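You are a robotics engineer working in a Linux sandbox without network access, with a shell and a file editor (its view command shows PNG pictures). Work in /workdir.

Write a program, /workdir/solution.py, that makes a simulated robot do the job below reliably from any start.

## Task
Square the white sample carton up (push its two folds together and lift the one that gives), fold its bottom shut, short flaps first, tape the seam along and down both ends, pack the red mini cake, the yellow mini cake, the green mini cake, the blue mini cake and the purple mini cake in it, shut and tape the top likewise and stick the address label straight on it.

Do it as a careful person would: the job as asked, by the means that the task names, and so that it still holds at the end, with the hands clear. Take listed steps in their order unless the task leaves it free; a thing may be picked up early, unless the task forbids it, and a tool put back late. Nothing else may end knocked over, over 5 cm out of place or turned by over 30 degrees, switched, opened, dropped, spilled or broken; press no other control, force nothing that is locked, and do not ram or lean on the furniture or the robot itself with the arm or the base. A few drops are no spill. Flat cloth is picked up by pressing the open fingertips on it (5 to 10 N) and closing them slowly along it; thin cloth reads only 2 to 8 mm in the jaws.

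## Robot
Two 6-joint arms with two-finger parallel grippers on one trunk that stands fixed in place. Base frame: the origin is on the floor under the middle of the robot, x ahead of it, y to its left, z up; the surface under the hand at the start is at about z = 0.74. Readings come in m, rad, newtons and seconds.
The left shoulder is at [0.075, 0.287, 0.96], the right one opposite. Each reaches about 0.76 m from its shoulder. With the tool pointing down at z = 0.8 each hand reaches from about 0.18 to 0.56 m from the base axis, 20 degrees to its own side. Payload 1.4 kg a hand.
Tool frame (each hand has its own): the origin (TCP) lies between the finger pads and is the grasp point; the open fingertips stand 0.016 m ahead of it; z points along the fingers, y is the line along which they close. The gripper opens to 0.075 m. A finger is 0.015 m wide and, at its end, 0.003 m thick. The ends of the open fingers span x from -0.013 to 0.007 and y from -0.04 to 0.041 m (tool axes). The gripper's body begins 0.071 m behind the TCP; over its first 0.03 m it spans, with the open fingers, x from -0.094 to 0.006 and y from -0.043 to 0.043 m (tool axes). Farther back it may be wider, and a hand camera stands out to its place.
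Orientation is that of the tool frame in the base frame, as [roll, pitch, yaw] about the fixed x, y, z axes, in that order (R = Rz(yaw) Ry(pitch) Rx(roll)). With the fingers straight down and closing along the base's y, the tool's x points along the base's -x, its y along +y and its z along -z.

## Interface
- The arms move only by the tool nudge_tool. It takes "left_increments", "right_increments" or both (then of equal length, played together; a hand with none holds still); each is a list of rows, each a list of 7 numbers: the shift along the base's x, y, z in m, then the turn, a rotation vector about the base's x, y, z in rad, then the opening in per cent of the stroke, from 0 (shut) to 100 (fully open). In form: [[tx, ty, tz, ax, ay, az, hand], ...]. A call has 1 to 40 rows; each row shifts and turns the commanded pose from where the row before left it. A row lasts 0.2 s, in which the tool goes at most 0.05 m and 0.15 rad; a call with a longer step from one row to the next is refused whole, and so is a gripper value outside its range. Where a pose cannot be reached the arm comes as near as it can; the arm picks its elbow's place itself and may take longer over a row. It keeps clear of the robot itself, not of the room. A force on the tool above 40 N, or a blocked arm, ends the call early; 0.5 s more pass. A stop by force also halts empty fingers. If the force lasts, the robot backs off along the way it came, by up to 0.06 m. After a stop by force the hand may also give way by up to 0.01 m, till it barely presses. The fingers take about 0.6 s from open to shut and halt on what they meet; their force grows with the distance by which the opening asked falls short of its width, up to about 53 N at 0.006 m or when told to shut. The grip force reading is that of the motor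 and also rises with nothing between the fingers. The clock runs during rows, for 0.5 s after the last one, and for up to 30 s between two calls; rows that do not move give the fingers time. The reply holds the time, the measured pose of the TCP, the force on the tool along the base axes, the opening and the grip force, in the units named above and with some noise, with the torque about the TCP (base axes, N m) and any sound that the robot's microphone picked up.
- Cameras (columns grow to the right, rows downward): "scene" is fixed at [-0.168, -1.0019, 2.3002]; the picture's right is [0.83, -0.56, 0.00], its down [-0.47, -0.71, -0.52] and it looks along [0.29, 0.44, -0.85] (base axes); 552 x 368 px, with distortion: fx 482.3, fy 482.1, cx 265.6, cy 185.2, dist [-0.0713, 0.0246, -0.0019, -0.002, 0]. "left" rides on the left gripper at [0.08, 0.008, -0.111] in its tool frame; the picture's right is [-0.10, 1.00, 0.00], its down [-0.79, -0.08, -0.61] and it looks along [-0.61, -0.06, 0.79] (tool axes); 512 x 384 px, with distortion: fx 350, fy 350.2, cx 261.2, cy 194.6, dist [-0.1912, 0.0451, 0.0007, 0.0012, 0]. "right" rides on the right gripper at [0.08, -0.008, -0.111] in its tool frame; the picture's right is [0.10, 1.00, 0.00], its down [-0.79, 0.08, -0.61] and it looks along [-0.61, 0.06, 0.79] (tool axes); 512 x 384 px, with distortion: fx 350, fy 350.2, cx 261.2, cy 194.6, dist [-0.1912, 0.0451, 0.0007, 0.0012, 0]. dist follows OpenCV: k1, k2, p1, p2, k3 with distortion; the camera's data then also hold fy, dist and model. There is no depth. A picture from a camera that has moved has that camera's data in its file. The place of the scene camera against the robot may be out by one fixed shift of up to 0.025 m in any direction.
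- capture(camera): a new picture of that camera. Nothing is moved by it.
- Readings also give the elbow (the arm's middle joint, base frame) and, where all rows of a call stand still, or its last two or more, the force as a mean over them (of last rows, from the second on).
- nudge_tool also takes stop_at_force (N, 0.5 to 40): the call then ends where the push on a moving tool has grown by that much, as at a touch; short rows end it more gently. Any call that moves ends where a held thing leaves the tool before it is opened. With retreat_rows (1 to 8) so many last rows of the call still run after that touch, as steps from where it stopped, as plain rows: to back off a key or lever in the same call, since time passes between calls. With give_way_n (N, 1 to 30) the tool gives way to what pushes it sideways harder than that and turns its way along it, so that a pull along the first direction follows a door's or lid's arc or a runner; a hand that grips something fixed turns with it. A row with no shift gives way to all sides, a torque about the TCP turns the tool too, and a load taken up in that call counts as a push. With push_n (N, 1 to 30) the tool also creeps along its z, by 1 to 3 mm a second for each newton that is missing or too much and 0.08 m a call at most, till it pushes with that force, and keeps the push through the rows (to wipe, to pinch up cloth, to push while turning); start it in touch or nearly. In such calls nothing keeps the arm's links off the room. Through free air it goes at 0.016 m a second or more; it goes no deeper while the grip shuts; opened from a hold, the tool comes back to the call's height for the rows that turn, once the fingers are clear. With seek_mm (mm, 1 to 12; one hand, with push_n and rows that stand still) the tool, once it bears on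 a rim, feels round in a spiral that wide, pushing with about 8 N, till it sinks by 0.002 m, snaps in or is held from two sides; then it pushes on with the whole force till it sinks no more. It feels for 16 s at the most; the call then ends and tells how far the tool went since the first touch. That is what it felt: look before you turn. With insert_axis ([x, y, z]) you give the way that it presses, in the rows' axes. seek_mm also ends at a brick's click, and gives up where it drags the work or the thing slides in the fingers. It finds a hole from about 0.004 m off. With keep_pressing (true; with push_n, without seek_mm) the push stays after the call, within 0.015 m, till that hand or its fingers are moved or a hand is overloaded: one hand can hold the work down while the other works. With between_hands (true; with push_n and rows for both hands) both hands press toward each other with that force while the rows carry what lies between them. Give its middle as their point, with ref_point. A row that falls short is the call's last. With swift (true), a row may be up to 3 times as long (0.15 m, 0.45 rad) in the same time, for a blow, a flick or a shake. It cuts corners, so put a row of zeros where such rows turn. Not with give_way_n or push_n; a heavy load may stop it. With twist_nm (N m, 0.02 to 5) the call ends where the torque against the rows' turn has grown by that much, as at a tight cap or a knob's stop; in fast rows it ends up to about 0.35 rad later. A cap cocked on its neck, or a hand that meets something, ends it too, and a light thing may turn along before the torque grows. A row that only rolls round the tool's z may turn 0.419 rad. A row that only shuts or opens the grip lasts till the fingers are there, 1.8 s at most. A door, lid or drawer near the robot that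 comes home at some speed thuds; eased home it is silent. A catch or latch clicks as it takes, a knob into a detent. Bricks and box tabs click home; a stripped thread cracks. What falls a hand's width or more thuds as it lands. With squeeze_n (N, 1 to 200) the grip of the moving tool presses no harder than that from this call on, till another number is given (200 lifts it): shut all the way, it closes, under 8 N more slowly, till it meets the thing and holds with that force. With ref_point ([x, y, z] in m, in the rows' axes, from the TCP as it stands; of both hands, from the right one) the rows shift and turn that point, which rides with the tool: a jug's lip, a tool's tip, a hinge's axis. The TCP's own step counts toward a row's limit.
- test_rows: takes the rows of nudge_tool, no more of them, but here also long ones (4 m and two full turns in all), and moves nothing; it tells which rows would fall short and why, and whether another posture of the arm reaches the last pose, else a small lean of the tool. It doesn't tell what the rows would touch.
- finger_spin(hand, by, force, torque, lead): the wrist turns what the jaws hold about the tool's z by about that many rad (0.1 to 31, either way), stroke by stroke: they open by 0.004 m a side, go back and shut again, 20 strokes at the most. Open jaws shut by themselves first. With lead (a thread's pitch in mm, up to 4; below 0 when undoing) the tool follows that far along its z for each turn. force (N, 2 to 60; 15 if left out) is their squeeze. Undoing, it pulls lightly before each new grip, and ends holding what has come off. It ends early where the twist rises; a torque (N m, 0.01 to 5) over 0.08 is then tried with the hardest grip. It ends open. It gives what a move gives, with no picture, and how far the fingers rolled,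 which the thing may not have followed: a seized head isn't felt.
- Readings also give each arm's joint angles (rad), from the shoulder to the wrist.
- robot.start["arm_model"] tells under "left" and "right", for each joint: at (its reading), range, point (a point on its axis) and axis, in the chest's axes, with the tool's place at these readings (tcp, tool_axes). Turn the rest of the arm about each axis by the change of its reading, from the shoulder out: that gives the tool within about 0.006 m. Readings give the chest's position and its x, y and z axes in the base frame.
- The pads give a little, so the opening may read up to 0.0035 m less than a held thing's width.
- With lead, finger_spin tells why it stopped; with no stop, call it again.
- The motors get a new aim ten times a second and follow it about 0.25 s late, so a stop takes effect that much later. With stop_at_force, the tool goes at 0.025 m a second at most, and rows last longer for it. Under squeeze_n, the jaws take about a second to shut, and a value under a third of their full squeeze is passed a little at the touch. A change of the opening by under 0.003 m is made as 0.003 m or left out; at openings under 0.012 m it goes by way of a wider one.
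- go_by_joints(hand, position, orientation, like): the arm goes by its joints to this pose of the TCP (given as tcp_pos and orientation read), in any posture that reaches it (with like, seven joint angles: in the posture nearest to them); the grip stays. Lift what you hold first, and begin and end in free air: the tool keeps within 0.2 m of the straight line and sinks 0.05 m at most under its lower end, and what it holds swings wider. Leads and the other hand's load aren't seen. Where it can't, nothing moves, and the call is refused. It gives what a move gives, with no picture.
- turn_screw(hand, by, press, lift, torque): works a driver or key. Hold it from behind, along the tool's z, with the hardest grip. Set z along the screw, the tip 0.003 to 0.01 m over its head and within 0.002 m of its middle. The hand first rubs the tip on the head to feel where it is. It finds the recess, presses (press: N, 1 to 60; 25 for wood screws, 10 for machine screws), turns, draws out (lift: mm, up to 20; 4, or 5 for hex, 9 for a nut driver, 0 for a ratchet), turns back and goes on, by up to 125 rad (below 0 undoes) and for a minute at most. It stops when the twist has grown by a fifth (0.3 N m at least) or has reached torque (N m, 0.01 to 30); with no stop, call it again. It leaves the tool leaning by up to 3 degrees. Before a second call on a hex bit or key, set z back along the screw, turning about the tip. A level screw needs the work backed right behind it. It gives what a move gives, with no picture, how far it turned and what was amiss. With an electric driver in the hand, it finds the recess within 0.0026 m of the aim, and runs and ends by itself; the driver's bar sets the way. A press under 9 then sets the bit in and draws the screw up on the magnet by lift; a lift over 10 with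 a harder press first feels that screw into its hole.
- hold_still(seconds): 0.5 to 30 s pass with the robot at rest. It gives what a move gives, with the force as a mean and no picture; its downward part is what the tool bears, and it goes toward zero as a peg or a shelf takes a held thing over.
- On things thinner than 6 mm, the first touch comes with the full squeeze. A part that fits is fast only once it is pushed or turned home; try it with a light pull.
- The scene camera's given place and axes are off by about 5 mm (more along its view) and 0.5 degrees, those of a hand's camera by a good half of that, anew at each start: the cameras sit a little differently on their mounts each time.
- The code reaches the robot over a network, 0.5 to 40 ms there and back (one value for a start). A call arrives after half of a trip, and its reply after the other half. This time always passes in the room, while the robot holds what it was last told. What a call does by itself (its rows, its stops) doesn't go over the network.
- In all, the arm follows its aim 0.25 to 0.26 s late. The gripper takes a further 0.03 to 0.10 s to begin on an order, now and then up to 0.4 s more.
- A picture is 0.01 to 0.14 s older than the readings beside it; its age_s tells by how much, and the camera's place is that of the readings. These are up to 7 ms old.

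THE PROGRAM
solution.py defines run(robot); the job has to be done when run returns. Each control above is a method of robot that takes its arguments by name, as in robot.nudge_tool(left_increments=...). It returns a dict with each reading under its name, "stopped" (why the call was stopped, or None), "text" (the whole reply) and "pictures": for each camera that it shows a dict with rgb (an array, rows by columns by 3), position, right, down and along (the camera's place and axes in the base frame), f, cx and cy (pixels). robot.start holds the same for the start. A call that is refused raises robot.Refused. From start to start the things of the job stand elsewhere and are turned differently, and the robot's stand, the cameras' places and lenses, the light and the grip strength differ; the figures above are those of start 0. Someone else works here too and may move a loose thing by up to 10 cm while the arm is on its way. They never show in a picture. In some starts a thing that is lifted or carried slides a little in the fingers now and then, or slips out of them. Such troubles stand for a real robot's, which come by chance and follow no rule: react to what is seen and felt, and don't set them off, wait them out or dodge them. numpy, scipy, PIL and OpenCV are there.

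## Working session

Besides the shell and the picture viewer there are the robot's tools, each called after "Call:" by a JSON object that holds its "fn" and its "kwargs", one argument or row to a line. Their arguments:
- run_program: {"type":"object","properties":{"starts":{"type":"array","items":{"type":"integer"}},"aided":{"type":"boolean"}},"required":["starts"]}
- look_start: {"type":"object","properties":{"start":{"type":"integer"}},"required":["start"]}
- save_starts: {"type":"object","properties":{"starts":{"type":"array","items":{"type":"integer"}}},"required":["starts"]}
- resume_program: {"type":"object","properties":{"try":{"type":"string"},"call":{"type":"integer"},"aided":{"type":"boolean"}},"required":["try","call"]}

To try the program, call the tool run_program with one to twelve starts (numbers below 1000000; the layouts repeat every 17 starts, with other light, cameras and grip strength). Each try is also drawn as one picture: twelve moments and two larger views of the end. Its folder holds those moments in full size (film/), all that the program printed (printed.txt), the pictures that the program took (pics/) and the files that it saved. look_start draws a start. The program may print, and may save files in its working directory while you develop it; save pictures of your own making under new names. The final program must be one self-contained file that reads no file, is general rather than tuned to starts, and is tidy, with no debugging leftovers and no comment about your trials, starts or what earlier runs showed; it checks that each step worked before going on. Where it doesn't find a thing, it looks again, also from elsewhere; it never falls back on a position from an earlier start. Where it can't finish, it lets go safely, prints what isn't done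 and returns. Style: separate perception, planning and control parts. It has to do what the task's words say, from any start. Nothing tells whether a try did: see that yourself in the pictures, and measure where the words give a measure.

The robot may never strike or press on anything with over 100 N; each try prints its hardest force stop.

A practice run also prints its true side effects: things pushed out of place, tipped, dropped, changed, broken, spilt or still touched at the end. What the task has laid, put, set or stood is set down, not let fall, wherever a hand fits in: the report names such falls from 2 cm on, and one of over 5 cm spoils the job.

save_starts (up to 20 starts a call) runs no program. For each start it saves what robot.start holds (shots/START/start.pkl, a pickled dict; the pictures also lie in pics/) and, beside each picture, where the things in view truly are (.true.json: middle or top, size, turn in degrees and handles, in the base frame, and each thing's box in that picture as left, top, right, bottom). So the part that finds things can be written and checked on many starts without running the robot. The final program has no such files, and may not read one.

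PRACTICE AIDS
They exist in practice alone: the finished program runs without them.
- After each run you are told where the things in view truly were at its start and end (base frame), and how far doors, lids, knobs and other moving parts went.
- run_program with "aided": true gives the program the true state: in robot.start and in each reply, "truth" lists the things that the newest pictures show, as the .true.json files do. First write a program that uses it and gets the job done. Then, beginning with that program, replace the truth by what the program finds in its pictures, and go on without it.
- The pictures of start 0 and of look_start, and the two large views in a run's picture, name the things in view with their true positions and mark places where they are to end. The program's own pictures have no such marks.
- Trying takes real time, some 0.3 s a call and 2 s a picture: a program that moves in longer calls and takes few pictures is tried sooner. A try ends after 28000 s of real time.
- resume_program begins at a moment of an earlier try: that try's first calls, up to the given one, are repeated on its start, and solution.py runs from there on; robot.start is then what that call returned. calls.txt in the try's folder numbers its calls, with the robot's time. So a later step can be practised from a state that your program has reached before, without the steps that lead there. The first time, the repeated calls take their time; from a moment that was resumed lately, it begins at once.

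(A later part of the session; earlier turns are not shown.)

```bash
cd /workdir/dev; cat finders.py search.py
```

```text
from things import *


# =====================================================================================
# Perception: finding the things
# =====================================================================================
COLOURS = ("red", "yellow", "green", "blue", "purple")
HUES = {"red": (0, 14, 0.5), "brown": (30, 9, 0.56), "yellow": (47, 9, 0.56), "green": (100, 32, 0.3),
        "blue": (225, 18, 0.52), "purple": (302, 26, 0.33), "wood": (35, 14, 0.18)}
WOOD = vec(0.96, 0.85, 0.72)
SOUGHT = {"gun": Gun.lying_at((0, 0), 0), "carton": lying_carton((0, 0), -PI / 2, FLAT), "feeder": Feeder(on_table((0, 0), 0, Feeder.HEIGHT)),
          **{colour: Cake(on_table((0, 0)), colour) for colour in COLOURS}}


class Palette:
    """What white looks like to a hand's camera, and which of its pixels the open gripper covers."""

    def __init__(self, views):
        grid = plane_grid(on_table((0, 0)), (0.3, 0.7), (-0.8, 0.4), 0.01)
        rgb = np.concatenate([view.sample(view.rgb, view.project(grid)).reshape(-1, 3) for view in views]) + 1.0
        r, g, b = np.log(rgb).T
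        self.white = np.median(rgb[(rgb[:, 0] > 100) & (np.abs(r - b - 0.32) < 0.17) & (2 * g > r + b)], 0) / WOOD
        value = np.sort([(view.rgb / self.white).max(2) for view in views], 0)
        dark = cv2.morphologyEx(((value[-2] < 0.5) & (value[-4] < 0.4)).astype(np.uint8), cv2.MORPH_CLOSE, np.ones((15, 15)))
        self.gripper = cv2.dilate(dark, np.ones((9, 9))) > 0


class Evidence:
    """What the pixels of a view say about colours and edges. Dark pixels on the spheres (of the other arm) say nothing."""

    def __init__(self, view, palette, spheres=None, on_wood=None):
        self.view, self.maps = view, {}
        self.rgb = cv2.GaussianBlur((view.rgb / palette.white).astype(np.float32), (0, 0), 0.7)
        height, width = self.rgb.shape[:2]
        pixels = np.mgrid[1.5:height:4, 1.5:width:4][::-1].transpose(1, 2, 0)
        rays = view.rays(pixels.reshape(-1, 2))
        rays /= np.linalg.norm(rays, axis=1)[:, None]

        def as_image(values):
            return cv2.resize(values.reshape(pixels.shape[:2]).astype(np.float32), (width, height))

        hidden = palette.gripper
        if spheres is not None:
            centres, radii = spheres[0][0] - view.eye, spheres[1] + 0.008
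            behind = (rays @ centres.T > np.sqrt(np.maximum((centres ** 2).sum(1) - radii ** 2, 0))).any(1)
            hidden = hidden | (cv2.dilate(as_image(behind) * (self.rgb.max(2) < 0.5), np.ones((9, 9))) > 0)
        self.known = np.pad(~hidden[3:-3, 3:-3], 3).astype(np.float32)
        ground = view.eye + rays * ((TABLE_Z - view.eye[2]) / np.minimum(rays[:, 2:], -1e-6))
        self.on_wood = 1.0 if on_wood is None else as_image(on_wood(ground))

    def colour(self, name):
        """An image that is 1 where the view speaks for this colour and -1 where it speaks against it."""
        if name not in self.maps:
            hue, saturation, value = cv2.split(cv2.cvtColor(self.rgb, cv2.COLOR_RGB2HSV))
            if name == "white":
                pale = saturation < 0.18
                verdict = np.where(pale, 0.15 + 0.85 * self.on_wood, np.minimum(self.colour("brown"), 0)) * (value > 0.28)
            elif name == "black":
                verdict = np.where((value < 0.45) & (saturation * value < 0.15), 1, -1)
            else:
                middle, spread, least = HUES[name]
                verdict = np.where((np.abs(wrap(hue - middle, 360)) < spread) & (saturation > least) & (saturation * value > 0.07), 1, -1)
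            self.maps[name] = (verdict * self.known).astype(np.float32)
        return self.maps[name]

    def shades(self, blur):
        """Brightness, warmth and greenness, blurred."""
        if blur not in self.maps:
            mixture = np.array([[0.3, 0.4, 0.3], [1.5, 0, -1.5], [-0.75, 1.5, -0.75]], np.float32)
            self.maps[blur] = cv2.GaussianBlur(cv2.transform(np.log(self.rgb + 0.08), mixture), (0, 0), blur)
        return self.maps[blur]

    def colour_at(self, name, points):
        """The verdicts on a colour at points given by (row, column, xyz)."""
        return self.view.sample(self.colour(name), self.view.project(points))

    def edges_at(self, pieces, blur):
        """How clearly pieces of edge, given by (row, column, end, xyz), show; below 0 where they do not."""
        ends = self.view.project(pieces).astype(np.float32)
        first, along = ends[:, :, 0], ends[:, :, 1] - ends[:, :, 0]
        across = along[..., ::-1] * np.float32([1, -1]) * (blur / (np.linalg.norm(along, axis=-1, keepdims=True) + 1e-6))
        spots = [first + part * along for part in (0.15, 0.5, 0.85)]
        steps = np.array([self.view.sample(self.shades(blur), uv + across) - self.view.sample(self.shades(blur), uv - across) for uv in spots])
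        contrast = np.maximum(np.linalg.norm(steps.mean(0), axis=-1) - 0.7 * np.sqrt(steps.var(0).sum(-1)), 0)
        return (contrast / (contrast + 0.12) - 0.2) * self.view.sample(self.known, spots[0]) * self.view.sample(self.known, spots[2])


class Outline:
    """Spots on the faces and pieces of the edges of a thing that can be seen from an eye."""
    EDGE_WIDTH = 0.04

    def __init__(self, thing, eye, solids=None, count=26):
        solids = solids or thing.solids()
        step = 2 * thing.SIZE / count
        screen = pose(thing.middle, frame(thing.middle - eye, x=(0.31, 0.53, 0.17)))
        rays = plane_grid(screen, (-thing.SIZE, thing.SIZE), (-thing.SIZE, thing.SIZE), step).reshape(-1, 3) - eye
        pieces = np.concatenate([solid.edges() for solid in solids])
        reach = np.array([solid.hit(eye, np.r_[rays, pieces.mean(1) - eye]) for solid in solids])
        nearest, colours = reach.min(0), np.array([solid.colour for solid in solids])[reach[:, :len(rays)].argmin(0)]
        self.pieces, nearest = pieces[nearest[len(rays):] > 0.998], nearest[:len(rays)]
        self.spots = {colour: eye + rays[chosen] * nearest[chosen, None] for colour in set(colours)
                      for chosen in [(colours == colour) & np.isfinite(nearest)] if chosen.any()}
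        self.area = step ** 2
        ends = (self.pieces - eye) @ screen[:3, :3]
        ends = ends[..., :2] / ends[..., 2:]
        length = np.linalg.norm(ends[:, 1] - ends[:, 0], axis=1) + 1e-9
        along, offset = (ends[:, 1] - ends[:, 0]) / length[:, None], ends.mean(1)[:, None] - ends.mean(1)
        overlap = ((along @ along.T) ** 8 * np.exp(-((offset * along[:, ::-1] * (1, -1)).sum(2) / 0.012) ** 2)
                   * np.maximum(1 - np.abs((offset * along).sum(2)) / length, 0))
        self.edge_areas = self.EDGE_WIDTH * np.minimum(length * norm(thing.middle - eye), 0.04) / np.maximum(overlap.sum(1), 1)

    def agreement(self, evidence, moves, blur=None):
        """For each of the moves, the area (m2) of the thing that the evidence then speaks for; with a blur, edges count too."""
        def after(points):
            return (points.reshape(-1, 3) @ moves[:, :3, :3].transpose(0, 2, 1) + moves[:, None, :3, 3]).reshape(len(moves), *points.shape)

        total = self.area * sum(evidence.colour_at(colour, after(spots)).sum(1) for colour, spots in self.spots.items())
        if blur and len(self.pieces):
            total = total + evidence.edges_at(after(self.pieces), blur) @ self.edge_areas
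        return total


def slides(about, xs, ys, angles):
    """All moves along the table by these shifts and turns."""
    x, y, angle = (values.ravel() for values in np.meshgrid(xs, ys, angles))
    moves = np.tile(np.eye(4), (len(x), 1, 1))
    moves[:, :3, :3] = turns(2, angle)
    moves[:, :3, 3] = about - moves[:, :3, :3] @ about + np.c_[x, y, 0 * x]
    return moves


def around(reach, step):
    return np.arange(-round(reach / step), round(reach / step) + 1) * step


def agreement(thing, evidences, blur, moves=np.eye(4)[None]):
    solids = thing.solids()
    return sum(Outline(thing, evidence.view.eye, solids).agreement(evidence, moves, blur) for evidence in evidences)


def nudged(thing, evidences, step, blur):
    """The thing slid to the nearest place where it agrees best with the pictures."""
    for _ in range(3):
        steps = around(2 * step, step)
        moves = slides(thing.middle, steps, steps, steps / (0.6 * thing.SIZE) if thing.TURN else [0])
        last, thing = thing, thing.moved_to(moves[agreement(thing, evidences, blur, moves).argmax()] @ thing.T)
        if separation(last, thing) < 1.9 * step:
            break
    return thing


def rough_places(thing, evidences, reach, turn, count, eye=None, free=None):
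    """The likeliest distinct places of a thing, by colours alone, within a reach (x, y) and a turn of where it is thought to be."""
    step = 0.008 + 0.04 * thing.SIZE
    moves = slides(thing.middle, around(reach[0], step), around(reach[1], step), around(turn, step / (0.6 * thing.SIZE)))
    if free:
        moves = moves[free((moves @ np.r_[thing.middle, 1])[:, :3])]
    scores = np.zeros(len(moves))
    for evidence in evidences:
        outline = Outline(thing, evidence.view.eye if eye is None else eye, count=18)
        shown = np.flatnonzero(evidence.view.shows(evidence.view.project((moves @ np.r_[thing.middle, 1])[:, :3]), -80))
        for chosen in np.array_split(shown, len(shown) // 2000 + 1) if len(shown) else ():
            scores[chosen] += outline.agreement(evidence, moves[chosen])
    marks, places = np.concatenate([moves @ np.r_[thing.middle + 0.5 * thing.SIZE * side * EX, 1] for side in (-1, 1)], 1), []
    for _ in range(count):
        places.append(thing.moved_to(moves[scores.argmax()] @ thing.T))
        scores[np.linalg.norm(marks - marks[scores.argmax()], axis=1) < 3 * step] = -9
    return places


def likeness(thing, evidences, shown=0.6):
    """The share of a thing's surface that has its colours, of what the pictures show; that counts as no less than `shown` of one view."""
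    spots = [(evidence, colour, points[None]) for evidence in evidences for colour, points in Outline(thing, evidence.view.eye).spots.items()]
    fitting = np.concatenate([evidence.colour_at(colour, points)[0] > 0 for evidence, colour, points in spots])
    visible = sum(evidence.view.sample(evidence.known, evidence.view.project(points)).sum() for evidence, _, points in spots)
    return fitting.sum() / max(visible, shown * len(fitting) / len(evidences))


def find(thing, evidences, reach=0.12, turn=35 * DEG, shown=0.6):
    """A rigid thing near where it is thought to be, or None."""
    found = rough_places(thing, evidences, (reach, reach), min(turn, thing.TURN), 2)
    for step, blur in ((0.004, 3), (0.001, 1.2)):
        found = [nudged(thing, evidences, step, blur) for thing in found]
    thing = max(found, key=lambda thing: agreement(thing, evidences, 1.2))
    return thing if likeness(thing, evidences, shown) > 0.6 else None


def reshaped(carton, expected, evidences, reach, turn, step, blur):
    """The carton with the shear and the flap angles, within a reach of its own, that agree best with the pictures."""
    def worth(variant):
        surprise = sum(abs(variant.flaps[key] - expected.flaps[key]) for key in variant.flaps) + abs(variant.shear - expected.shear)
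        return agreement(variant, evidences, blur) - 0.002 * surprise

    if carton.shut:
        return nudged(carton.closed(), evidences, step, blur)
    shears = np.unique(np.minimum(carton.shear + around(reach / 2.5, turn / 1.5), FLAT))
    carton = max((nudged(carton.sheared(shear), evidences, step, blur) for shear in shears), key=worth)
    for key in () if carton.shear > 60 * DEG else LONG_FLAPS + SHORT_FLAPS:
        angles = np.unique(np.clip(carton.flaps[key] + around(reach, turn), -60 * DEG, (80 if key in LONG_FLAPS else 120) * DEG))
        carton = max((carton.folded({key: angle}) for angle in angles), key=worth)
    return nudged(carton, evidences, step, blur)


def find_carton(guesses, evidences):
    """The carton, starting from guesses of its state; the first is the likeliest."""
    results = []
    for guess in guesses:
        found = [nudged(carton, evidences, 0.006, 4) for carton in [guess] + rough_places(guess, evidences, (0.13, 0.13), 35 * DEG, 2)]
        carton = max(found, key=lambda carton: agreement(carton, evidences, 4))
        for reach, turn, step, blur in ((48, 8, 0.004, 3), (32, 4, 0.002, 2), (4, 2, 0.001, 1.3)):
            carton = reshaped(carton, guess, evidences, reach * DEG, turn * DEG, step, blur)
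        results.append(carton)
    return max(results, key=lambda carton: agreement(carton, evidences, 1.3) + 0.005 * (carton is results[0]))


def find_border(evidences, T, reach, turn, half_length, inner, outer):
    """The frame, near T, of a straight border on the table with one colour (name, sign) behind it and another before it."""
    moves = T @ slides(vec(0, 0, 0), around(reach[0], 0.005), around(reach[1], 0.02), around(turn, 0.004 / half_length))
    band = np.array([(x, y, 0, 1) for x in (0.003, 0.012, 0.03) for y in np.linspace(-half_length, half_length, 14)])
    scores = 0
    for (colour, sign), side in ((inner, 1), (outer, -1)):
        points = ((band * (side, 1, 1, 1)) @ moves.transpose(0, 2, 1))[..., :3]
        scores = scores + sign * np.tanh(sum(evidence.colour_at(colour, points) for evidence in evidences) / 2).sum(1)
    return moves[scores.argmax()]


def showing(evidences, point):
    return [evidence for evidence in evidences if evidence.view.shows(evidence.view.project(point), -30)]


def find_moved(things, evidences):
    """Those of the named things that show elsewhere than they were thought to be."""
    moved_things = {}
    for name, thing in things.items():
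        views = showing(evidences, thing.middle)
        found = find(thing, views) if views and likeness(thing, views) < 0.4 else None
        if found and separation(found, thing) > 0.02:
            moved_things[name] = found
    return moved_things


def stays(thing, evidences):
    """Whether what little the pictures show of a thing is where it is thought to be."""
    return likeness(thing, evidences, 0.05) > 0.6


def find_anywhere(thing, evidences, bench, others):
    """A rigid thing anywhere on the bench beside the other things, from views of the whole table, or None."""
    def free(points):
        return np.all([np.abs(bench.inside(points) - 0.3) < 0.3] + [block.distance(points) > 0 for other in others for block in other.blocks()], 0)

    thing = thing.moved_to(shifted(thing.T, np.r_[vec(0.48, -0.2) - thing.middle[:2], 0]))
    places = rough_places(thing, evidences, (0.32, 0.68), thing.TURN, 3, thing.middle + 2 * EZ, free)
    found = [find(place, showing(evidences, place.middle), 0.02, 10 * DEG) for place in places if showing(evidences, place.middle)]
    return max(filter(None, found), key=lambda thing: agreement(thing, showing(evidences, thing.middle), 1.2), default=None)


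def find_things(evidences):
    """Whatever views of the whole table show of the things as they are laid out for the job."""
    bench = Bench(find_border(evidences, on_table((0.28, -0.2)), (0.2, 0), 16 * DEG, 0.55, ("wood", 1), ("wood", -1)))
    board = Board(find_border(evidences, bench.T @ pose((0.52, 0, 0)), (0.08, 0.22), 12 * DEG, 0.2, ("white", 1), ("wood", 1)))
    things = {"bench": bench, "board": board}
    for name, thing in SOUGHT.items():
        thing = find_anywhere(thing, evidences, bench, things.values())
        if thing:
            things[name] = thing
    return things


def share(colour, evidences, T, x_range, y_range):
    """The share of a rectangle in the xy plane of T that has the colour, in the view from its z side that shows most of that."""
    grid = plane_grid(T, x_range, y_range, 0.003)
    return max([(evidence.colour_at(colour, grid) > 0).mean() for evidence in evidences
                if unit(evidence.view.eye - T[:3, 3]) @ T[:3, 2] > 0.2], default=0)


def holds(carton, colour, evidences):
    """Whether the top of a cake shows inside the open carton."""
    return share(colour, evidences, carton.T @ pose((FLOOR + 0.035) * EZ), (-0.115, 0.115), (-0.08, 0.08)) > 0.015


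def taped_share(carton, evidences, first, last):
    """The share of the seam between two places along it on which tape shows."""
    return share("brown", evidences, carton.T @ pose(TOP * EZ), (first, last), (-0.007, 0.008))


def taped_depth(carton, evidences, side):
    """How far the tape reaches down an end wall."""
    wall = carton.T @ pose((side * END, 0, TOP), frame(side * EX, x=-EZ))
    depths = np.arange(0.015, 0.05, 0.003)
    return next((depth for depth in depths if share("brown", evidences, wall, (depth, depth + 0.001), (-0.05, 0.05)) < 0.25), depths[-1])
from finders import *


def roomiest(merits, step=1):
    """Merits by (waypoint, manner, setting): one manner, and a setting at each waypoint that changes by little.
    Returns the manner, the settings and their least merit."""
    cost = np.exp(-np.clip(merits, -0.5, 0.5) / 0.06)
    settings = np.arange(merits.shape[2])
    change = np.abs(settings[:, None] - settings)
    change = np.where(change > step, 1e9, 0.003 * change ** 2)
    total, came_from = cost[0], []
    for row in cost[1:]:
        options = total[:, None, :] + change
        came_from.append(options.argmin(2))
        total = options.min(2) + row
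    manner, setting = np.unravel_index(total.argmin(), total.shape)
    chosen = [setting]
    for back in came_from[::-1]:
        chosen.insert(0, back[manner, chosen[0]])
    return manner, chosen, float(merits[np.arange(len(chosen)), manner, chosen].min())


ATTITUDES = np.array([rz(a * DEG) @ ry((p - 90) * DEG) @ FINGERS_DOWN @ rz(r * DEG)
                      for p in range(20, 101, 10) for a in range(-105, 106, 15) for r in range(-100, 101, 25)])


def poses_at(points, attitudes, held=TIP):
    """Poses by (point, attitude) that bring a point of the tool to each of the points."""
    T = np.tile(np.eye(4), (len(points), len(attitudes), 1, 1))
    T[..., :3, :3], T[..., :3, 3] = attitudes, np.asarray(points)[:, None] - attitudes @ held
    return T


def best_pair(arms, poses, merits, opening, count=40):
    """Of each hand's paths, poses by (waypoint, choice), the two that are roomiest together, and their merit."""
    top = {hand: np.argsort(-merits[hand])[:count] for hand in SIDE}
    spheres = {hand: [arms.spheres(hand, poses[hand][:, k], opening) for k in top[hand]] for hand in SIDE}
    found = (-9, 0, 0)
    for i, a in zip(top["left"], spheres["left"]):
        for j, b in zip(top["right"], spheres["right"]):
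            own = min(merits["left"][i], merits["right"][j]) + 0.05 * (merits["left"][i] + merits["right"][j])
            if own > found[0]:
                found = max(found, (min(own, 12 * gaps_between(a, b).min()), i, j))
    return {"left": poses["left"][:, found[1]], "right": poses["right"][:, found[2]]}, found[0]


def smoothest(poses, merits, turn=0.45, stiffness=0.3):
    """One of the poses, given by (waypoint, choice), at each waypoint: roomy ones, with small turns between them."""
    good = [np.argsort(-row)[:400] for row in merits]
    total, came_from = 0, []
    for k, chosen in enumerate(good):
        if k:
            trace = poses[k][chosen, :3, :3].reshape(-1, 9) @ poses[k - 1][good[k - 1], :3, :3].reshape(-1, 9).T
            angle = np.arccos(np.clip((trace - 1) / 2, -1, 1))
            options = total + np.where(angle > turn, 1e9, stiffness * angle ** 2)
            came_from.append(options.argmin(1))
            total = options.min(1)
        total = total + np.exp(-np.clip(merits[k][chosen], -0.5, 0.5) / 0.06)
    picks = [int(total.argmin())]
    for back in came_from[::-1]:
        picks.insert(0, back[picks[0]])
    picks = [chosen[pick] for chosen, pick in zip(good, picks)]
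    return [row[k] for row, k in zip(poses, picks)], min(row[k] for row, k in zip(merits, picks)) - 9 * (total.min() > 1e8)


def smoothest_pair(arms, poses, merits, opening, **options):
    """Paths for both hands that also keep them clear of each other."""
    def beside(hand, path):
        return smoothest(poses[hand], [kept_apart(arms, hand, choices, row, opening, arms.spheres(OTHER[hand], [T], opening))
                                       for row, choices, T in zip(merits[hand], poses[hand], path)], **options)

    results = []
    for hand in SIDE:
        paths, worth = {hand: smoothest(poses[hand], merits[hand], **options)[0]}, {}
        for _ in range(3):
            hand = OTHER[hand]
            paths[hand], worth[hand] = beside(hand, paths[OTHER[hand]])
        results.append((paths, min(worth.values())))
    return max(results, key=lambda result: result[1])


def between(A, B, part):
    return moved(A, difference(A, B) * part)


def best(choices, merits, what, enough=0.3, liking=0.0):
    """The choice with the highest merit; among those with enough, the best liked."""
    k = int(np.argmax(np.minimum(merits, enough) + 0.01 * np.asarray(merits) + liking))
    require(merits[k], what)
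    return choices[k]


def require(merit, what):
    if merit < -0.04:
        raise Failure("there is no room or reach to %s" % what)


def apart(arms, hand, poses, opening, spheres):
    """Merits of poses for keeping clear of the other arm in all of its given postures."""
    own = arms.spheres(hand, poses, opening)
    return 0.03 + 10 * np.min([gaps_between(own, (centres[None], spheres[1])) for centres in spheres[0]], 0)


def kept_apart(arms, hand, poses, merits, opening, spheres):
    merits, fit = np.array(merits), np.asarray(merits) > -0.1
    if fit.any():
        merits[fit] = np.minimum(merits[fit], apart(arms, hand, poses[fit], opening, spheres))
    return merits
```

```bash
cd /workdir/dev; cat things.py drive.py go.sh sl.sh trace.py
```

```text
from planning import *


# =====================================================================================
# The things of the job
# =====================================================================================
LENGTH, WIDTH, HEIGHT, FLAP, CARD = 0.2435, 0.1735, 0.101, 0.086, 0.0035
SHORT_HEIGHT = HEIGHT - 2 * CARD
END, TOP, FLOOR = (LENGTH + CARD) / 2, (HEIGHT + CARD) / 2, (CARD - SHORT_HEIGHT) / 2
LEFT_FLAP, RIGHT_FLAP, NEAR_FLAP, FAR_FLAP = (1, 0, -1), (1, 0, 1), (1, 1, -1), (1, 1, 1)
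LONG_FLAPS, SHORT_FLAPS = (NEAR_FLAP, FAR_FLAP), (LEFT_FLAP, RIGHT_FLAP)
FLAT = 88 * DEG


class Thing:
    """Something on the table. Its blocks keep the arms away; its solids say how it looks.
    SIZE is its extent about its MIDDLE, and TURN how far it has to be turned either way to look for it."""
    MIDDLE, SIZE, TURN = vec(0, 0, 0), 0.1, PI

    def __init__(self, T):
        self.T = T

    @property
    def middle(self):
        return tf(self.T, self.MIDDLE)

    def at(self, x, y, z):
        return tf(self.T, (x, y, z))

    def moved_to(self, T):
        twin = copy.copy(self)
        twin.T = T
        return twin


class Carton(Thing):
    """The carton's frame lies in its middle, x along the seam and z through the end that is being worked on.
    Flaps are named (end, axis, side); their angles count inward from the wall. Shear is what it lacks of being square."""
    SIZE, TURN = 0.25, 80 * DEG

    def __init__(self, T, flaps=None, shear=0.0):
        super().__init__(T)
        self.shear = shear
        self.flaps = dict(flaps or {(end, axis, side): 0.0 for end in (1, -1) for axis in (0, 1) for side in (1, -1)})

    def folded(self, flaps):
        return Carton(self.T, {**self.flaps, **flaps}, self.shear)

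    def closed(self, angle=PI / 2):
        """The carton with level short flaps and the long ones at the angle."""
        return self.folded({key: angle if key in LONG_FLAPS else PI / 2 for key in LONG_FLAPS + SHORT_FLAPS})

    def sheared(self, shear):
        """The carton with another shear; a lying one keeps the wall under it in place."""
        return lying_carton(*footing(self), shear, self.flaps) if self.lies else Carton(self.T, self.flaps, shear)

    @property
    def lies(self):
        return abs(self.T[2, 2]) < 0.5

    @property
    def shut(self):
        return min(self.flaps[key] for key in LONG_FLAPS) > 75 * DEG

    @property
    def traps_short_flaps(self):
        return min(self.flaps[key] for key in SHORT_FLAPS) > 68 * DEG and self.flaps[FAR_FLAP] > 28 * DEG

    def other_end(self):
        """The same carton with its frame turned to the other end."""
        flaps = {(-end, axis, -side if axis else side): angle for (end, axis, side), angle in self.flaps.items()}
        return Carton(self.T @ pose(R=rx(PI)), flaps, -self.shear)

    def hinge(self, end, axis, side):
        """Frame on a flap's crease: x outward, z along the wall toward the flap."""
        skew = rz(-self.shear)
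        if axis:
            middle, outward = skew[:, 1] * WIDTH / 2 * side + end * HEIGHT / 2 * EZ, side * EY
        else:
            middle, outward = EX * LENGTH / 2 * side + end * SHORT_HEIGHT / 2 * EZ, side * skew[:, 0]
        return self.T @ pose(middle, frame(end * EZ, x=outward))

    def flap(self, key, angle=None):
        """The crease's frame, turned inward with its flap."""
        return self.hinge(*key) @ pose(R=ry(-(self.flaps[key] if angle is None else angle)))

    def blocks(self, without=(), without_walls=(), trim=0.0):
        blocks = []
        for key in self.flaps:
            half, height = (WIDTH, LENGTH)[key[1]] / 2 - trim, (SHORT_HEIGHT, HEIGHT)[key[1]]
            if key[0] == 1 and key not in without_walls:
                blocks.append(Block(self.hinge(*key), (-CARD / 2, CARD / 2), (-half, half), (-height, 0), "white"))
            if key not in without:
                blocks.append(Block(self.flap(key), (-CARD / 2, CARD / 2), (2 * trim - half, half - 2 * trim), (trim, FLAP), "white"))
        return blocks

    def solids(self):
        return self.blocks(trim=0.002)

    def points(self):
        """Points on the outlines of the walls and flaps."""
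        outline = np.array([(0, y, z) for y in np.linspace(-1, 1, 7) for z in (-1, 0, 1)])
        return np.concatenate([tf(block.T, outline * block.half) for block in self.blocks()])


def on_table(place, yaw=0.0, height=0.0):
    return pose((place[0], place[1], TABLE_Z + height), rz(yaw))


def lying(yaw):
    """Axes of a carton that lies on a long wall with its working end toward the robot."""
    return rz(yaw) @ rx(PI / 2)


def lying_carton(place, yaw, shear, flaps=None):
    """A carton on its long wall, the middle of that wall at the place."""
    middle = vec(np.sin(shear) * WIDTH / 2, CARD / 2 + max(0.003, np.cos(shear) * WIDTH / 2), 0)
    return Carton(pose((place[0], place[1], TABLE_Z), lying(yaw)) @ pose(middle), flaps, shear)


def footing(carton):
    """Place and yaw of the wall on which a carton lies."""
    return carton.at(-np.sin(carton.shear) * WIDTH / 2, 0, 0)[:2], azimuth(carton.T[:3, 0])


def ready_to_pack(site):
    """A carton that stands on its shut bottom with its long flaps spread."""
    return Carton(site @ pose(TOP * EZ, rx(PI))).closed().other_end().folded({key: -25 * DEG for key in LONG_FLAPS})


class Gun(Thing):
    """The tape gun's frame lies in its roller, x from the handle to the roller, y toward the roll and z along the roller."""
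    MASS, CENTRE, MIDDLE = 0.42, vec(-0.125, 0.045, 0), vec(-0.1415, 0.0505, 0)
    ROLLER, HALF_WIDTH, SIZE, THICKNESS = 0.012, 0.029, 0.16, 0.012
    BALLS = np.vstack([balls((0, 0, -0.015), (0, 0, 0.015), 0.015, 2), balls((-0.03, 0.012, 0), (-0.055, 0.015, 0), 0.027, 2),
                       [np.r_[vec(-0.1045, 0.059, 0) + 0.031 * heading(a), 0.029] for a in np.arange(8) * PI / 4],
                       balls((-0.15, 0.005, -0.011), (-0.15, 0.09, -0.011), 0.018, 3), balls((-0.17, 0.032, 0), (-0.283, 0.032, 0), 0.017, 5)])

    @classmethod
    def lying_at(cls, place, yaw):
        return cls(on_table(place, yaw, cls.HALF_WIDTH) @ pose(-cls.MIDDLE))

    def points(self):
        return tf(self.T, [(x, y, z) for z in (-0.025, 0.025) for x, y in (
            (0.012, 0), (-0.02, 0.04), (-0.06, -0.005), (-0.06, 0.09), (-0.1045, 0.113), (-0.15, 0.095), (-0.15, 0), (-0.22, 0.032), (-0.295, 0.032))])

    def blocks(self):
        return [Block(self.T, (-0.158, -0.05), (0.0, 0.113), (-0.029, 0.029)), Block(self.T, (-0.06, 0.012), (-0.012, 0.04), (-0.029, 0.029)),
                Block(self.T, (-0.295, -0.15), (0.021, 0.043), (-0.029, 0.017))]

    def solids(self):
        axle = self.T @ pose((-0.1045, 0.059, 0))
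        return [Block(self.T, (-0.293, -0.166), (0.023, 0.043), (-0.016, 0.016), "red"),
                Drum(axle, 0.036, (0.02, 0.0235), "red"), Drum(axle, 0.054, (-0.025, 0.023), "brown")]


class Cake(Thing):
    """A mini cake; its frame lies in the middle of its base."""
    RADIUS, HEIGHT, MIDDLE, SIZE, TURN = 0.0275, 0.04, vec(0, 0, 0.02), 0.06, 0
    MASS, CENTRE, THICKNESS = 0.015, MIDDLE, 0.03
    BALLS = np.array([np.r_[0.009 * heading(a)[:2], 0.02, 0.02] for a in np.arange(4) * PI / 2])

    def __init__(self, T, colour):
        super().__init__(T)
        self.colour = colour

    def blocks(self):
        return [Drum(self.T, self.RADIUS, (0, self.HEIGHT))]

    def solids(self):
        return [Drum(self.T, 0.0255, (0.026, 0.037), self.colour), Drum(self.T, 0.008, (0.03, 0.0372), self.colour),
                Drum(self.T, 0.0272, (0.009, 0.027), "white")]


class Feeder(Thing):
    """The label feeder; its frame lies in the middle of the label, x from the free end inward."""
    LABEL, HEIGHT, MIDDLE = vec(0.114, 0.076), 0.075, vec(0.02, 0, -0.02)

    def blocks(self):
        return [Block(self.T, (-0.033, 0.087), (-0.06, 0.06), (-self.HEIGHT, 0)), self.solids()[1]]

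    def solids(self):
        return [Block(self.T, (-0.026, 0.081), (-0.058, 0.058), (-self.HEIGHT, -0.001), "black"),
                Block(self.T, (-0.057, 0.057), (-0.038, 0.038), (-0.0005, 0), "white")]


class Bench(Thing):
    """The table top; its frame lies on the near edge, x inward."""

    def inside(self, points):
        """How far points lie behind the near edge."""
        return tf(inv(self.T), points)[..., 0]

    def blocks(self):
        return [Block(self.T, (0.68, 1), (-1, 1), (0, 0.2))]


class Board(Thing):
    """The board with the instructions; its frame lies in the middle of its foot, x away from the robot."""

    def blocks(self):
        return [Block(self.T @ pose(R=ry(12 * DEG)), (0, 0.2), (-0.23, 0.23), (-0.1, 0.33))]


def carried(T, spheres):
    return np.c_[tf(T, spheres[:, :3]), spheres[:, 3]]


def separation(a, b):
    """How far apart two places of a thing are, with turns counted in."""
    return norm(a.middle - b.middle) + 0.1 * norm(difference(a.T, b.T)[3:])


def stands_at(thing, site, distance, angle):
    off = difference(thing.T, site)
    return norm(off[:2]) < distance and abs(off[5]) < angle
"""dev driver: truth-backed finders, checkpoints, dry world"""
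import glob, time, copy
import job as J
from job import *
from lab import Lab, log, pickle, os, sys, traceback
from lab2 import true_carton
np.set_printoptions(precision=3,suppress=True,linewidth=200)
import worker as W
def relabel(c,guess):
    best=None
    for s in ((1,1,1),(1,-1,-1),(-1,1,-1),(-1,-1,1)):
        T=c.T@pose(R=np.diag(s).astype(float)); score=np.trace(T[:3,:3].T@guess.T[:3,:3])
        if best is None or score>best[0]: best=(score,Carton(T,{(e*s[2],a,d*s[a]):v for (e,a,d),v in c.flaps.items()},c.shear*s[2]))
    return best[1]
def truth_carton(truth):
    """frame with z toward the top end"""
    loc={'left':-EX,'right':EX,'front':EY,'back':-EY}
    shear=(90-truth.get('right wall',truth.get('left wall'))['now'])*DEG; best=None
    for sh in (shear,-shear):
        c=Carton(np.eye(4),None,sh); P=[];Q=[]
        for k,t in truth.items():
            w=k.split()
            if k=='carton': P.append(c.hinge(1,1,1)[:3,3]*vec(1,1,0)); Q.append(t['centre'])
            elif w[-1]=='flap':
                key=(1 if w[1]=='top' else -1,int(w[0] in('front','back')),int(loc[w[0]].sum())); P.append(c.hinge(*key)[:3,3]); Q.append(t['pivot']); c.flaps[key]=t['now']*DEG
            elif w[-1]=='wall': P.append(c.hinge(1,int(w[0]=='back'),int(loc[w[0]].sum()))[:3,3]*vec(1,1,0)); Q.append(t['centre'])
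        P,Q=np.array(P),np.array(Q); R,e=Rotation.align_vectors(Q-Q.mean(0),P-P.mean(0)); R=R.as_matrix(); c.T=pose(Q.mean(0)-R@P.mean(0),R)
        if best is None or e<best[0]: best=(e,c)
    return best[1],best[0]
def show(c):
    f=lambda e:' '.join('%d'%round(c.flaps[(e,)+k[1:]]/DEG) for k in (LEFT_FLAP,RIGHT_FLAP,NEAR_FLAP,FAR_FLAP))
    return 'at %s yaw %.1f z%s shear %.1f LRNF %s / %s'%(c.T[:3,3],azimuth(c.T[:3,0])/DEG,c.T[:3,2].round(2),c.shear/DEG,f(1),f(-1))
def err(t,x): return 'NONE' if x is None else '%.0f %.0f %.1f'%(*(x.middle-t.middle)[:2]*1000,difference(t.T,x.T)[5]/DEG*bool(x.TURN))
def cerr(t,c): return err(t,c)+' z%.0f sh%.1f fl '%((c.T-t.T)[2,3]*1000,(c.shear-t.shear)/DEG)+' '.join('%.0f'%((c.flaps[k]-t.flaps[k])/DEG) for k in SHORT_FLAPS+LONG_FLAPS)
NAMES=['survey','upend','bottom','turn',*COLOURS,'top','label']
def true_thing(lab,name,near):
    if name=='gun': t=lab.truth['red tape gun']; return Gun.lying_at(t['centre'],t['yaw']*DEG)
    if name=='feeder': t=lab.truth['address label']; return Feeder(pose(t['centre'],rz((t['yaw']+90)*DEG)))
    if name in COLOURS: return Cake(on_table(min(lab.cakes if lab.n>60 else lab.all_cakes.values(),key=lambda t:norm(t['centre']-near.middle))['centre']),name)
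    fresh={k:t for k,t in lab.truth.items() if t['n']>lab.n-2 or lab.n<60}
    c,e=truth_carton({**{k:t for k,t in lab.truth.items() if 'wall' in k and not any('wall' in f for f in fresh)},**fresh})
    for k,t in lab.truth.items():
        w=k.split()
        if w[-1]=='flap': c.flaps[(1 if w[1]=='top' else -1,int(w[0] in('front','back')),1 if w[0] in('right','front') else -1)]=t['now']*DEG
    return relabel(c,near)
class Stop(Exception): pass
class DevJob(Job):
    stage=0; troubles=0; limit=99
    def true(s,name,near):
        try: return true_thing(s.arms.robot,name,near)
        except Exception: return None
    def keep(s,kind,**k):
        a=s.arms; pickle.dump(dict(kind=kind,views=k.pop('views',None) or [e.view for e in s.seen],n=a.robot.n,arms=[a.spheres(h,a.where(h)) for h in SIDE],things=dict(s.things),**k),open('see_%03d_%s.pkl'%(a.robot.n,kind),'wb'))
    def survey(s):
        def cal(views):
            m=calibrate(views); s.views=views; log('MISFIT %.2f'%m[1]); return m
        W.calibrate=cal; super().survey(); true={k:s.true(k,s.things[k]) for k in SOUGHT}
        s.keep('things',views=s.__dict__.pop('views'),true={**s.things,**true})
        log('FOUND',*['%s %s [%s]'%(k,s.things[k].middle[:2].round(2),true[k] and err(true[k],s.things[k])) for k in SOUGHT])
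    def see_carton(s,*g,**k):
        guesses=g or s.guesses or [s.carton]; before=dict(s.things); c=super().see_carton(*g,**k); t=s.true('carton',c)
        log('SEE',s.arms.robot.n,sys._getframe(1).f_code.co_name,show(c),'off',err(guesses[0],c),'like %.2f'%likeness(c,s.seen),'ERR',t and cerr(t,c))
        for n in ('gun',*COLOURS):
            if s.things.get(n) is not before.get(n): log('MOVED',n,err(before[n],s.things[n]))
        s.keep('carton',expected=guesses[0],guesses=guesses,true=t or c)
        if not k: checkpoint(s)
        return c
    def still_there(s,name,hand,*a,**k):
        e=s.things[name]
        try: return super().still_there(name,hand,*a,**k)
        finally:
            x=s.things.get(name); t=s.true(name,x or e); log('THING',s.arms.robot.n,name,'off',err(e,x),'like %.2f'%likeness(x or e,s.seen),'ERR',t and err(t,x)); s.keep(name if name not in COLOURS else 'cake',expected=e,true=t or x)
    def lift(s,hand,name,*a):
        if name=='gun': log('STAYS %.2f'%likeness(s.things[name],s.seen,.05)); s.keep('near',expected=s.things[name],true=s.things[name])
        log('LIFT',s.arms.robot.n,hand,name,'width %.4f'%s.arms.width(hand)); super().lift(hand,name,*a)
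    def is_taped(s):
        if not s.carton.shut: return False
        a=taped_share(s.carton,s.seen,-.115,.115),taped_depth(s.carton,s.seen,-1); r=super().is_taped()
        log('TAPE %.2f %.3f'%a,'%.3f'%taped_depth(s.carton,s.seen,1),r); s.keep('tape',expected=s.carton,true=s.carton); return r
    def recover(s):
        log('RECOVER',s.arms.robot.n)
        try: super().recover()
        except Exception: log(traceback.format_exc()); raise
    def attempt(s,step,tries=4):
        def f():
            try: step()
            except (Failure,s.arms.robot.Refused) as e:
                log('TROUBLE',s.arms.robot.n,e,'<',*[x.name+':%d'%x.lineno for x in traceback.extract_tb(e.__traceback__)[1:]]); s.arms.look('scene'); s.troubles+=1
                if s.troubles>s.limit: raise Stop
                raise
        return super().attempt(f,tries)
def checkpoint(job):
    a=job.arms; lab=a.robot; d={k:v for k,v in a.__dict__.items() if k not in('robot','reading')}
    for f in glob.glob('ck_%03d_*'%lab.n): os.remove(f)
    pickle.dump(dict(arms=d,job={k:v for k,v in job.__dict__.items() if k not in('arms','things','seen','troubles','limit')},n=lab.n,truth=lab.truth,cakes=lab.cakes,all_cakes=lab.all_cakes,
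        reading={k:v for k,v in a.reading.items() if k!='pictures'}),open('ck_%03d_%s.pkl'%(lab.n,(NAMES+['end'])[job.stage]),'wb'))
def load_checkpoint(job,lab,f):
    d=pickle.load(open(f,'rb')); job.arms.__dict__.update(d['arms']); job.arms.reading=d['reading']; job.things=job.arms.things; job.__dict__.update(d['job'])
    lab.n,lab.truth,lab.cakes,lab.all_cakes=d['n'],d['truth'],d['cakes'],d['all_cakes']
def run(robot,ck=None,until=None,limit=5):
    lab=Lab(robot); t0=time.time()
    if ck:
        class S: start=pickle.load(open(ck,'rb'))['reading']
        job=DevJob(S); job.arms.robot=lab; load_checkpoint(job,lab,ck); job.look(SIDE)
    else: job=DevJob(lab)
    job.limit=limit; steps=job.steps(); last=NAMES.index(until)+1 if until else len(steps)
    try:
        while job.stage<last and job.attempt(steps[job.stage][1]):
            log('DONE',lab.n,NAMES[job.stage],'t=%.0f real=%.0f cpu=%.0f'%(job.arms.reading['time'],time.time()-t0,time.process_time())); job.stage+=1; checkpoint(job)
        if job.stage==len(steps): job.attempt(job.return_gun,3); job.park(*SIDE)
        print('reached',(NAMES+['end'])[job.stage])
    except Exception as e:
        isinstance(e,Stop) or log(traceback.format_exc()); print('FAILED',lab.n,NAMES[min(job.stage,10)],repr(e))
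#!/bin/bash
# go.sh [checkpoint-glob] [until]: write the dev stub
ck=None; [ -n "$1" ] && [ "$1" != - ] && ck="'$(ls /workdir/runs/$1 | tail -1)'"
un=None; [ -n "$2" ] && un="'$2'"
printf "import sys\nsys.path.insert(0,'/workdir/dev')\nimport drive\ndef run(robot): drive.run(robot,$ck,$un,${3:-5})\n" > /workdir/solution.py; tail -1 /workdir/solution.py
#!/bin/bash
# sl.sh RUN START [from] [to] [width]
awk -v a=${3:-0} -v b=${4:-99999} '$2 ~ /^[0-9]+$/ {n=$2} n>=a && n<=b' /workdir/runs/$(printf %03d $1)_start$2/log.txt | grep -v "^TEXT.*\(heard\|force\|grip\)" | sed -E 's/ z\[[^]]*\]//; s/  +/ /g; s/\[ /[/g; s/ \/ (-?0 ){4}/ /; s/ \/ (90 ){4}/ /; s/ z-?0 / /; s/like 1.00 //; s/out of reach, approached as far as the arm can//; s/an arm was stopped//' | awk '/^HEARD/{printf "%s%s ", $2, substr($0,index($0,$3),8); h=1; next} {if(h)print ""; h=0; print}' | cut -c1-${5:-220}
"""python trace.py RUN_START first last : per-call tips and true carton"""
from drive import *
from rec import load, rundir
run,a,b=sys.argv[1],int(sys.argv[2]),int(sys.argv[3])
cks=sorted(glob.glob(rundir(run)+'/ck_*.pkl') or glob.glob('/workdir/runs/*_start%s/ck_*survey.pkl'%run.split('_')[1])); d=pickle.load(open(cks[-1],'rb')); M=d['arms']['model']
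guess=None; tr={}
for m in M.values(): m.load=(0.,vec(0,0,0))
for n,name,kw,r in load(run):
    now={t['name'].replace('white sample ','').replace('carton ',''):t for t in r.get('truth',[])}; tr.update(now)
    if not a<=n<=b or name not in('nudge_tool','hold_still'): continue
    s=''
    try:
        c,e=truth_carton({**{k:t for k,t in tr.items() if k=='left wall' and not any(f in now for f in('left wall','right wall'))},**now})
        for k,t in tr.items():
            w=k.split()
            if w[-1]=='flap': c.flaps[(1 if w[1]=='top' else -1,int(w[0] in('front','back')),1 if w[0] in('right','front') else -1)]=t['now']*DEG
        if guess is None: guess=Carton(pose(R=lying(-PI/2) if abs(c.T[2,2])<.7 else rz(-PI/2)))
        guess=c=relabel(c,guess); s=show(c).replace('at ','')+(' x^%.0f'%(np.arcsin(c.T[2,0])/DEG))
    except Exception as e: pass
    out='%d %s %s'%(n,' '.join('%s%s%s w%.0f'%(h[0],'*' if h+'_increments' in kw else '',(tf(M[h].true_pose(np.delete(r[h+'_joint angles'],2)),TIP)*1000).round().astype(int),1000*r[h+'_grip_width']) for h in SIDE),s)
    print(' '.join((out+' '+str(r['stopped'] or '')+' '+str(r.get('heard') or '')).split()).replace('[ ','[').replace(' ]',']'))
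```

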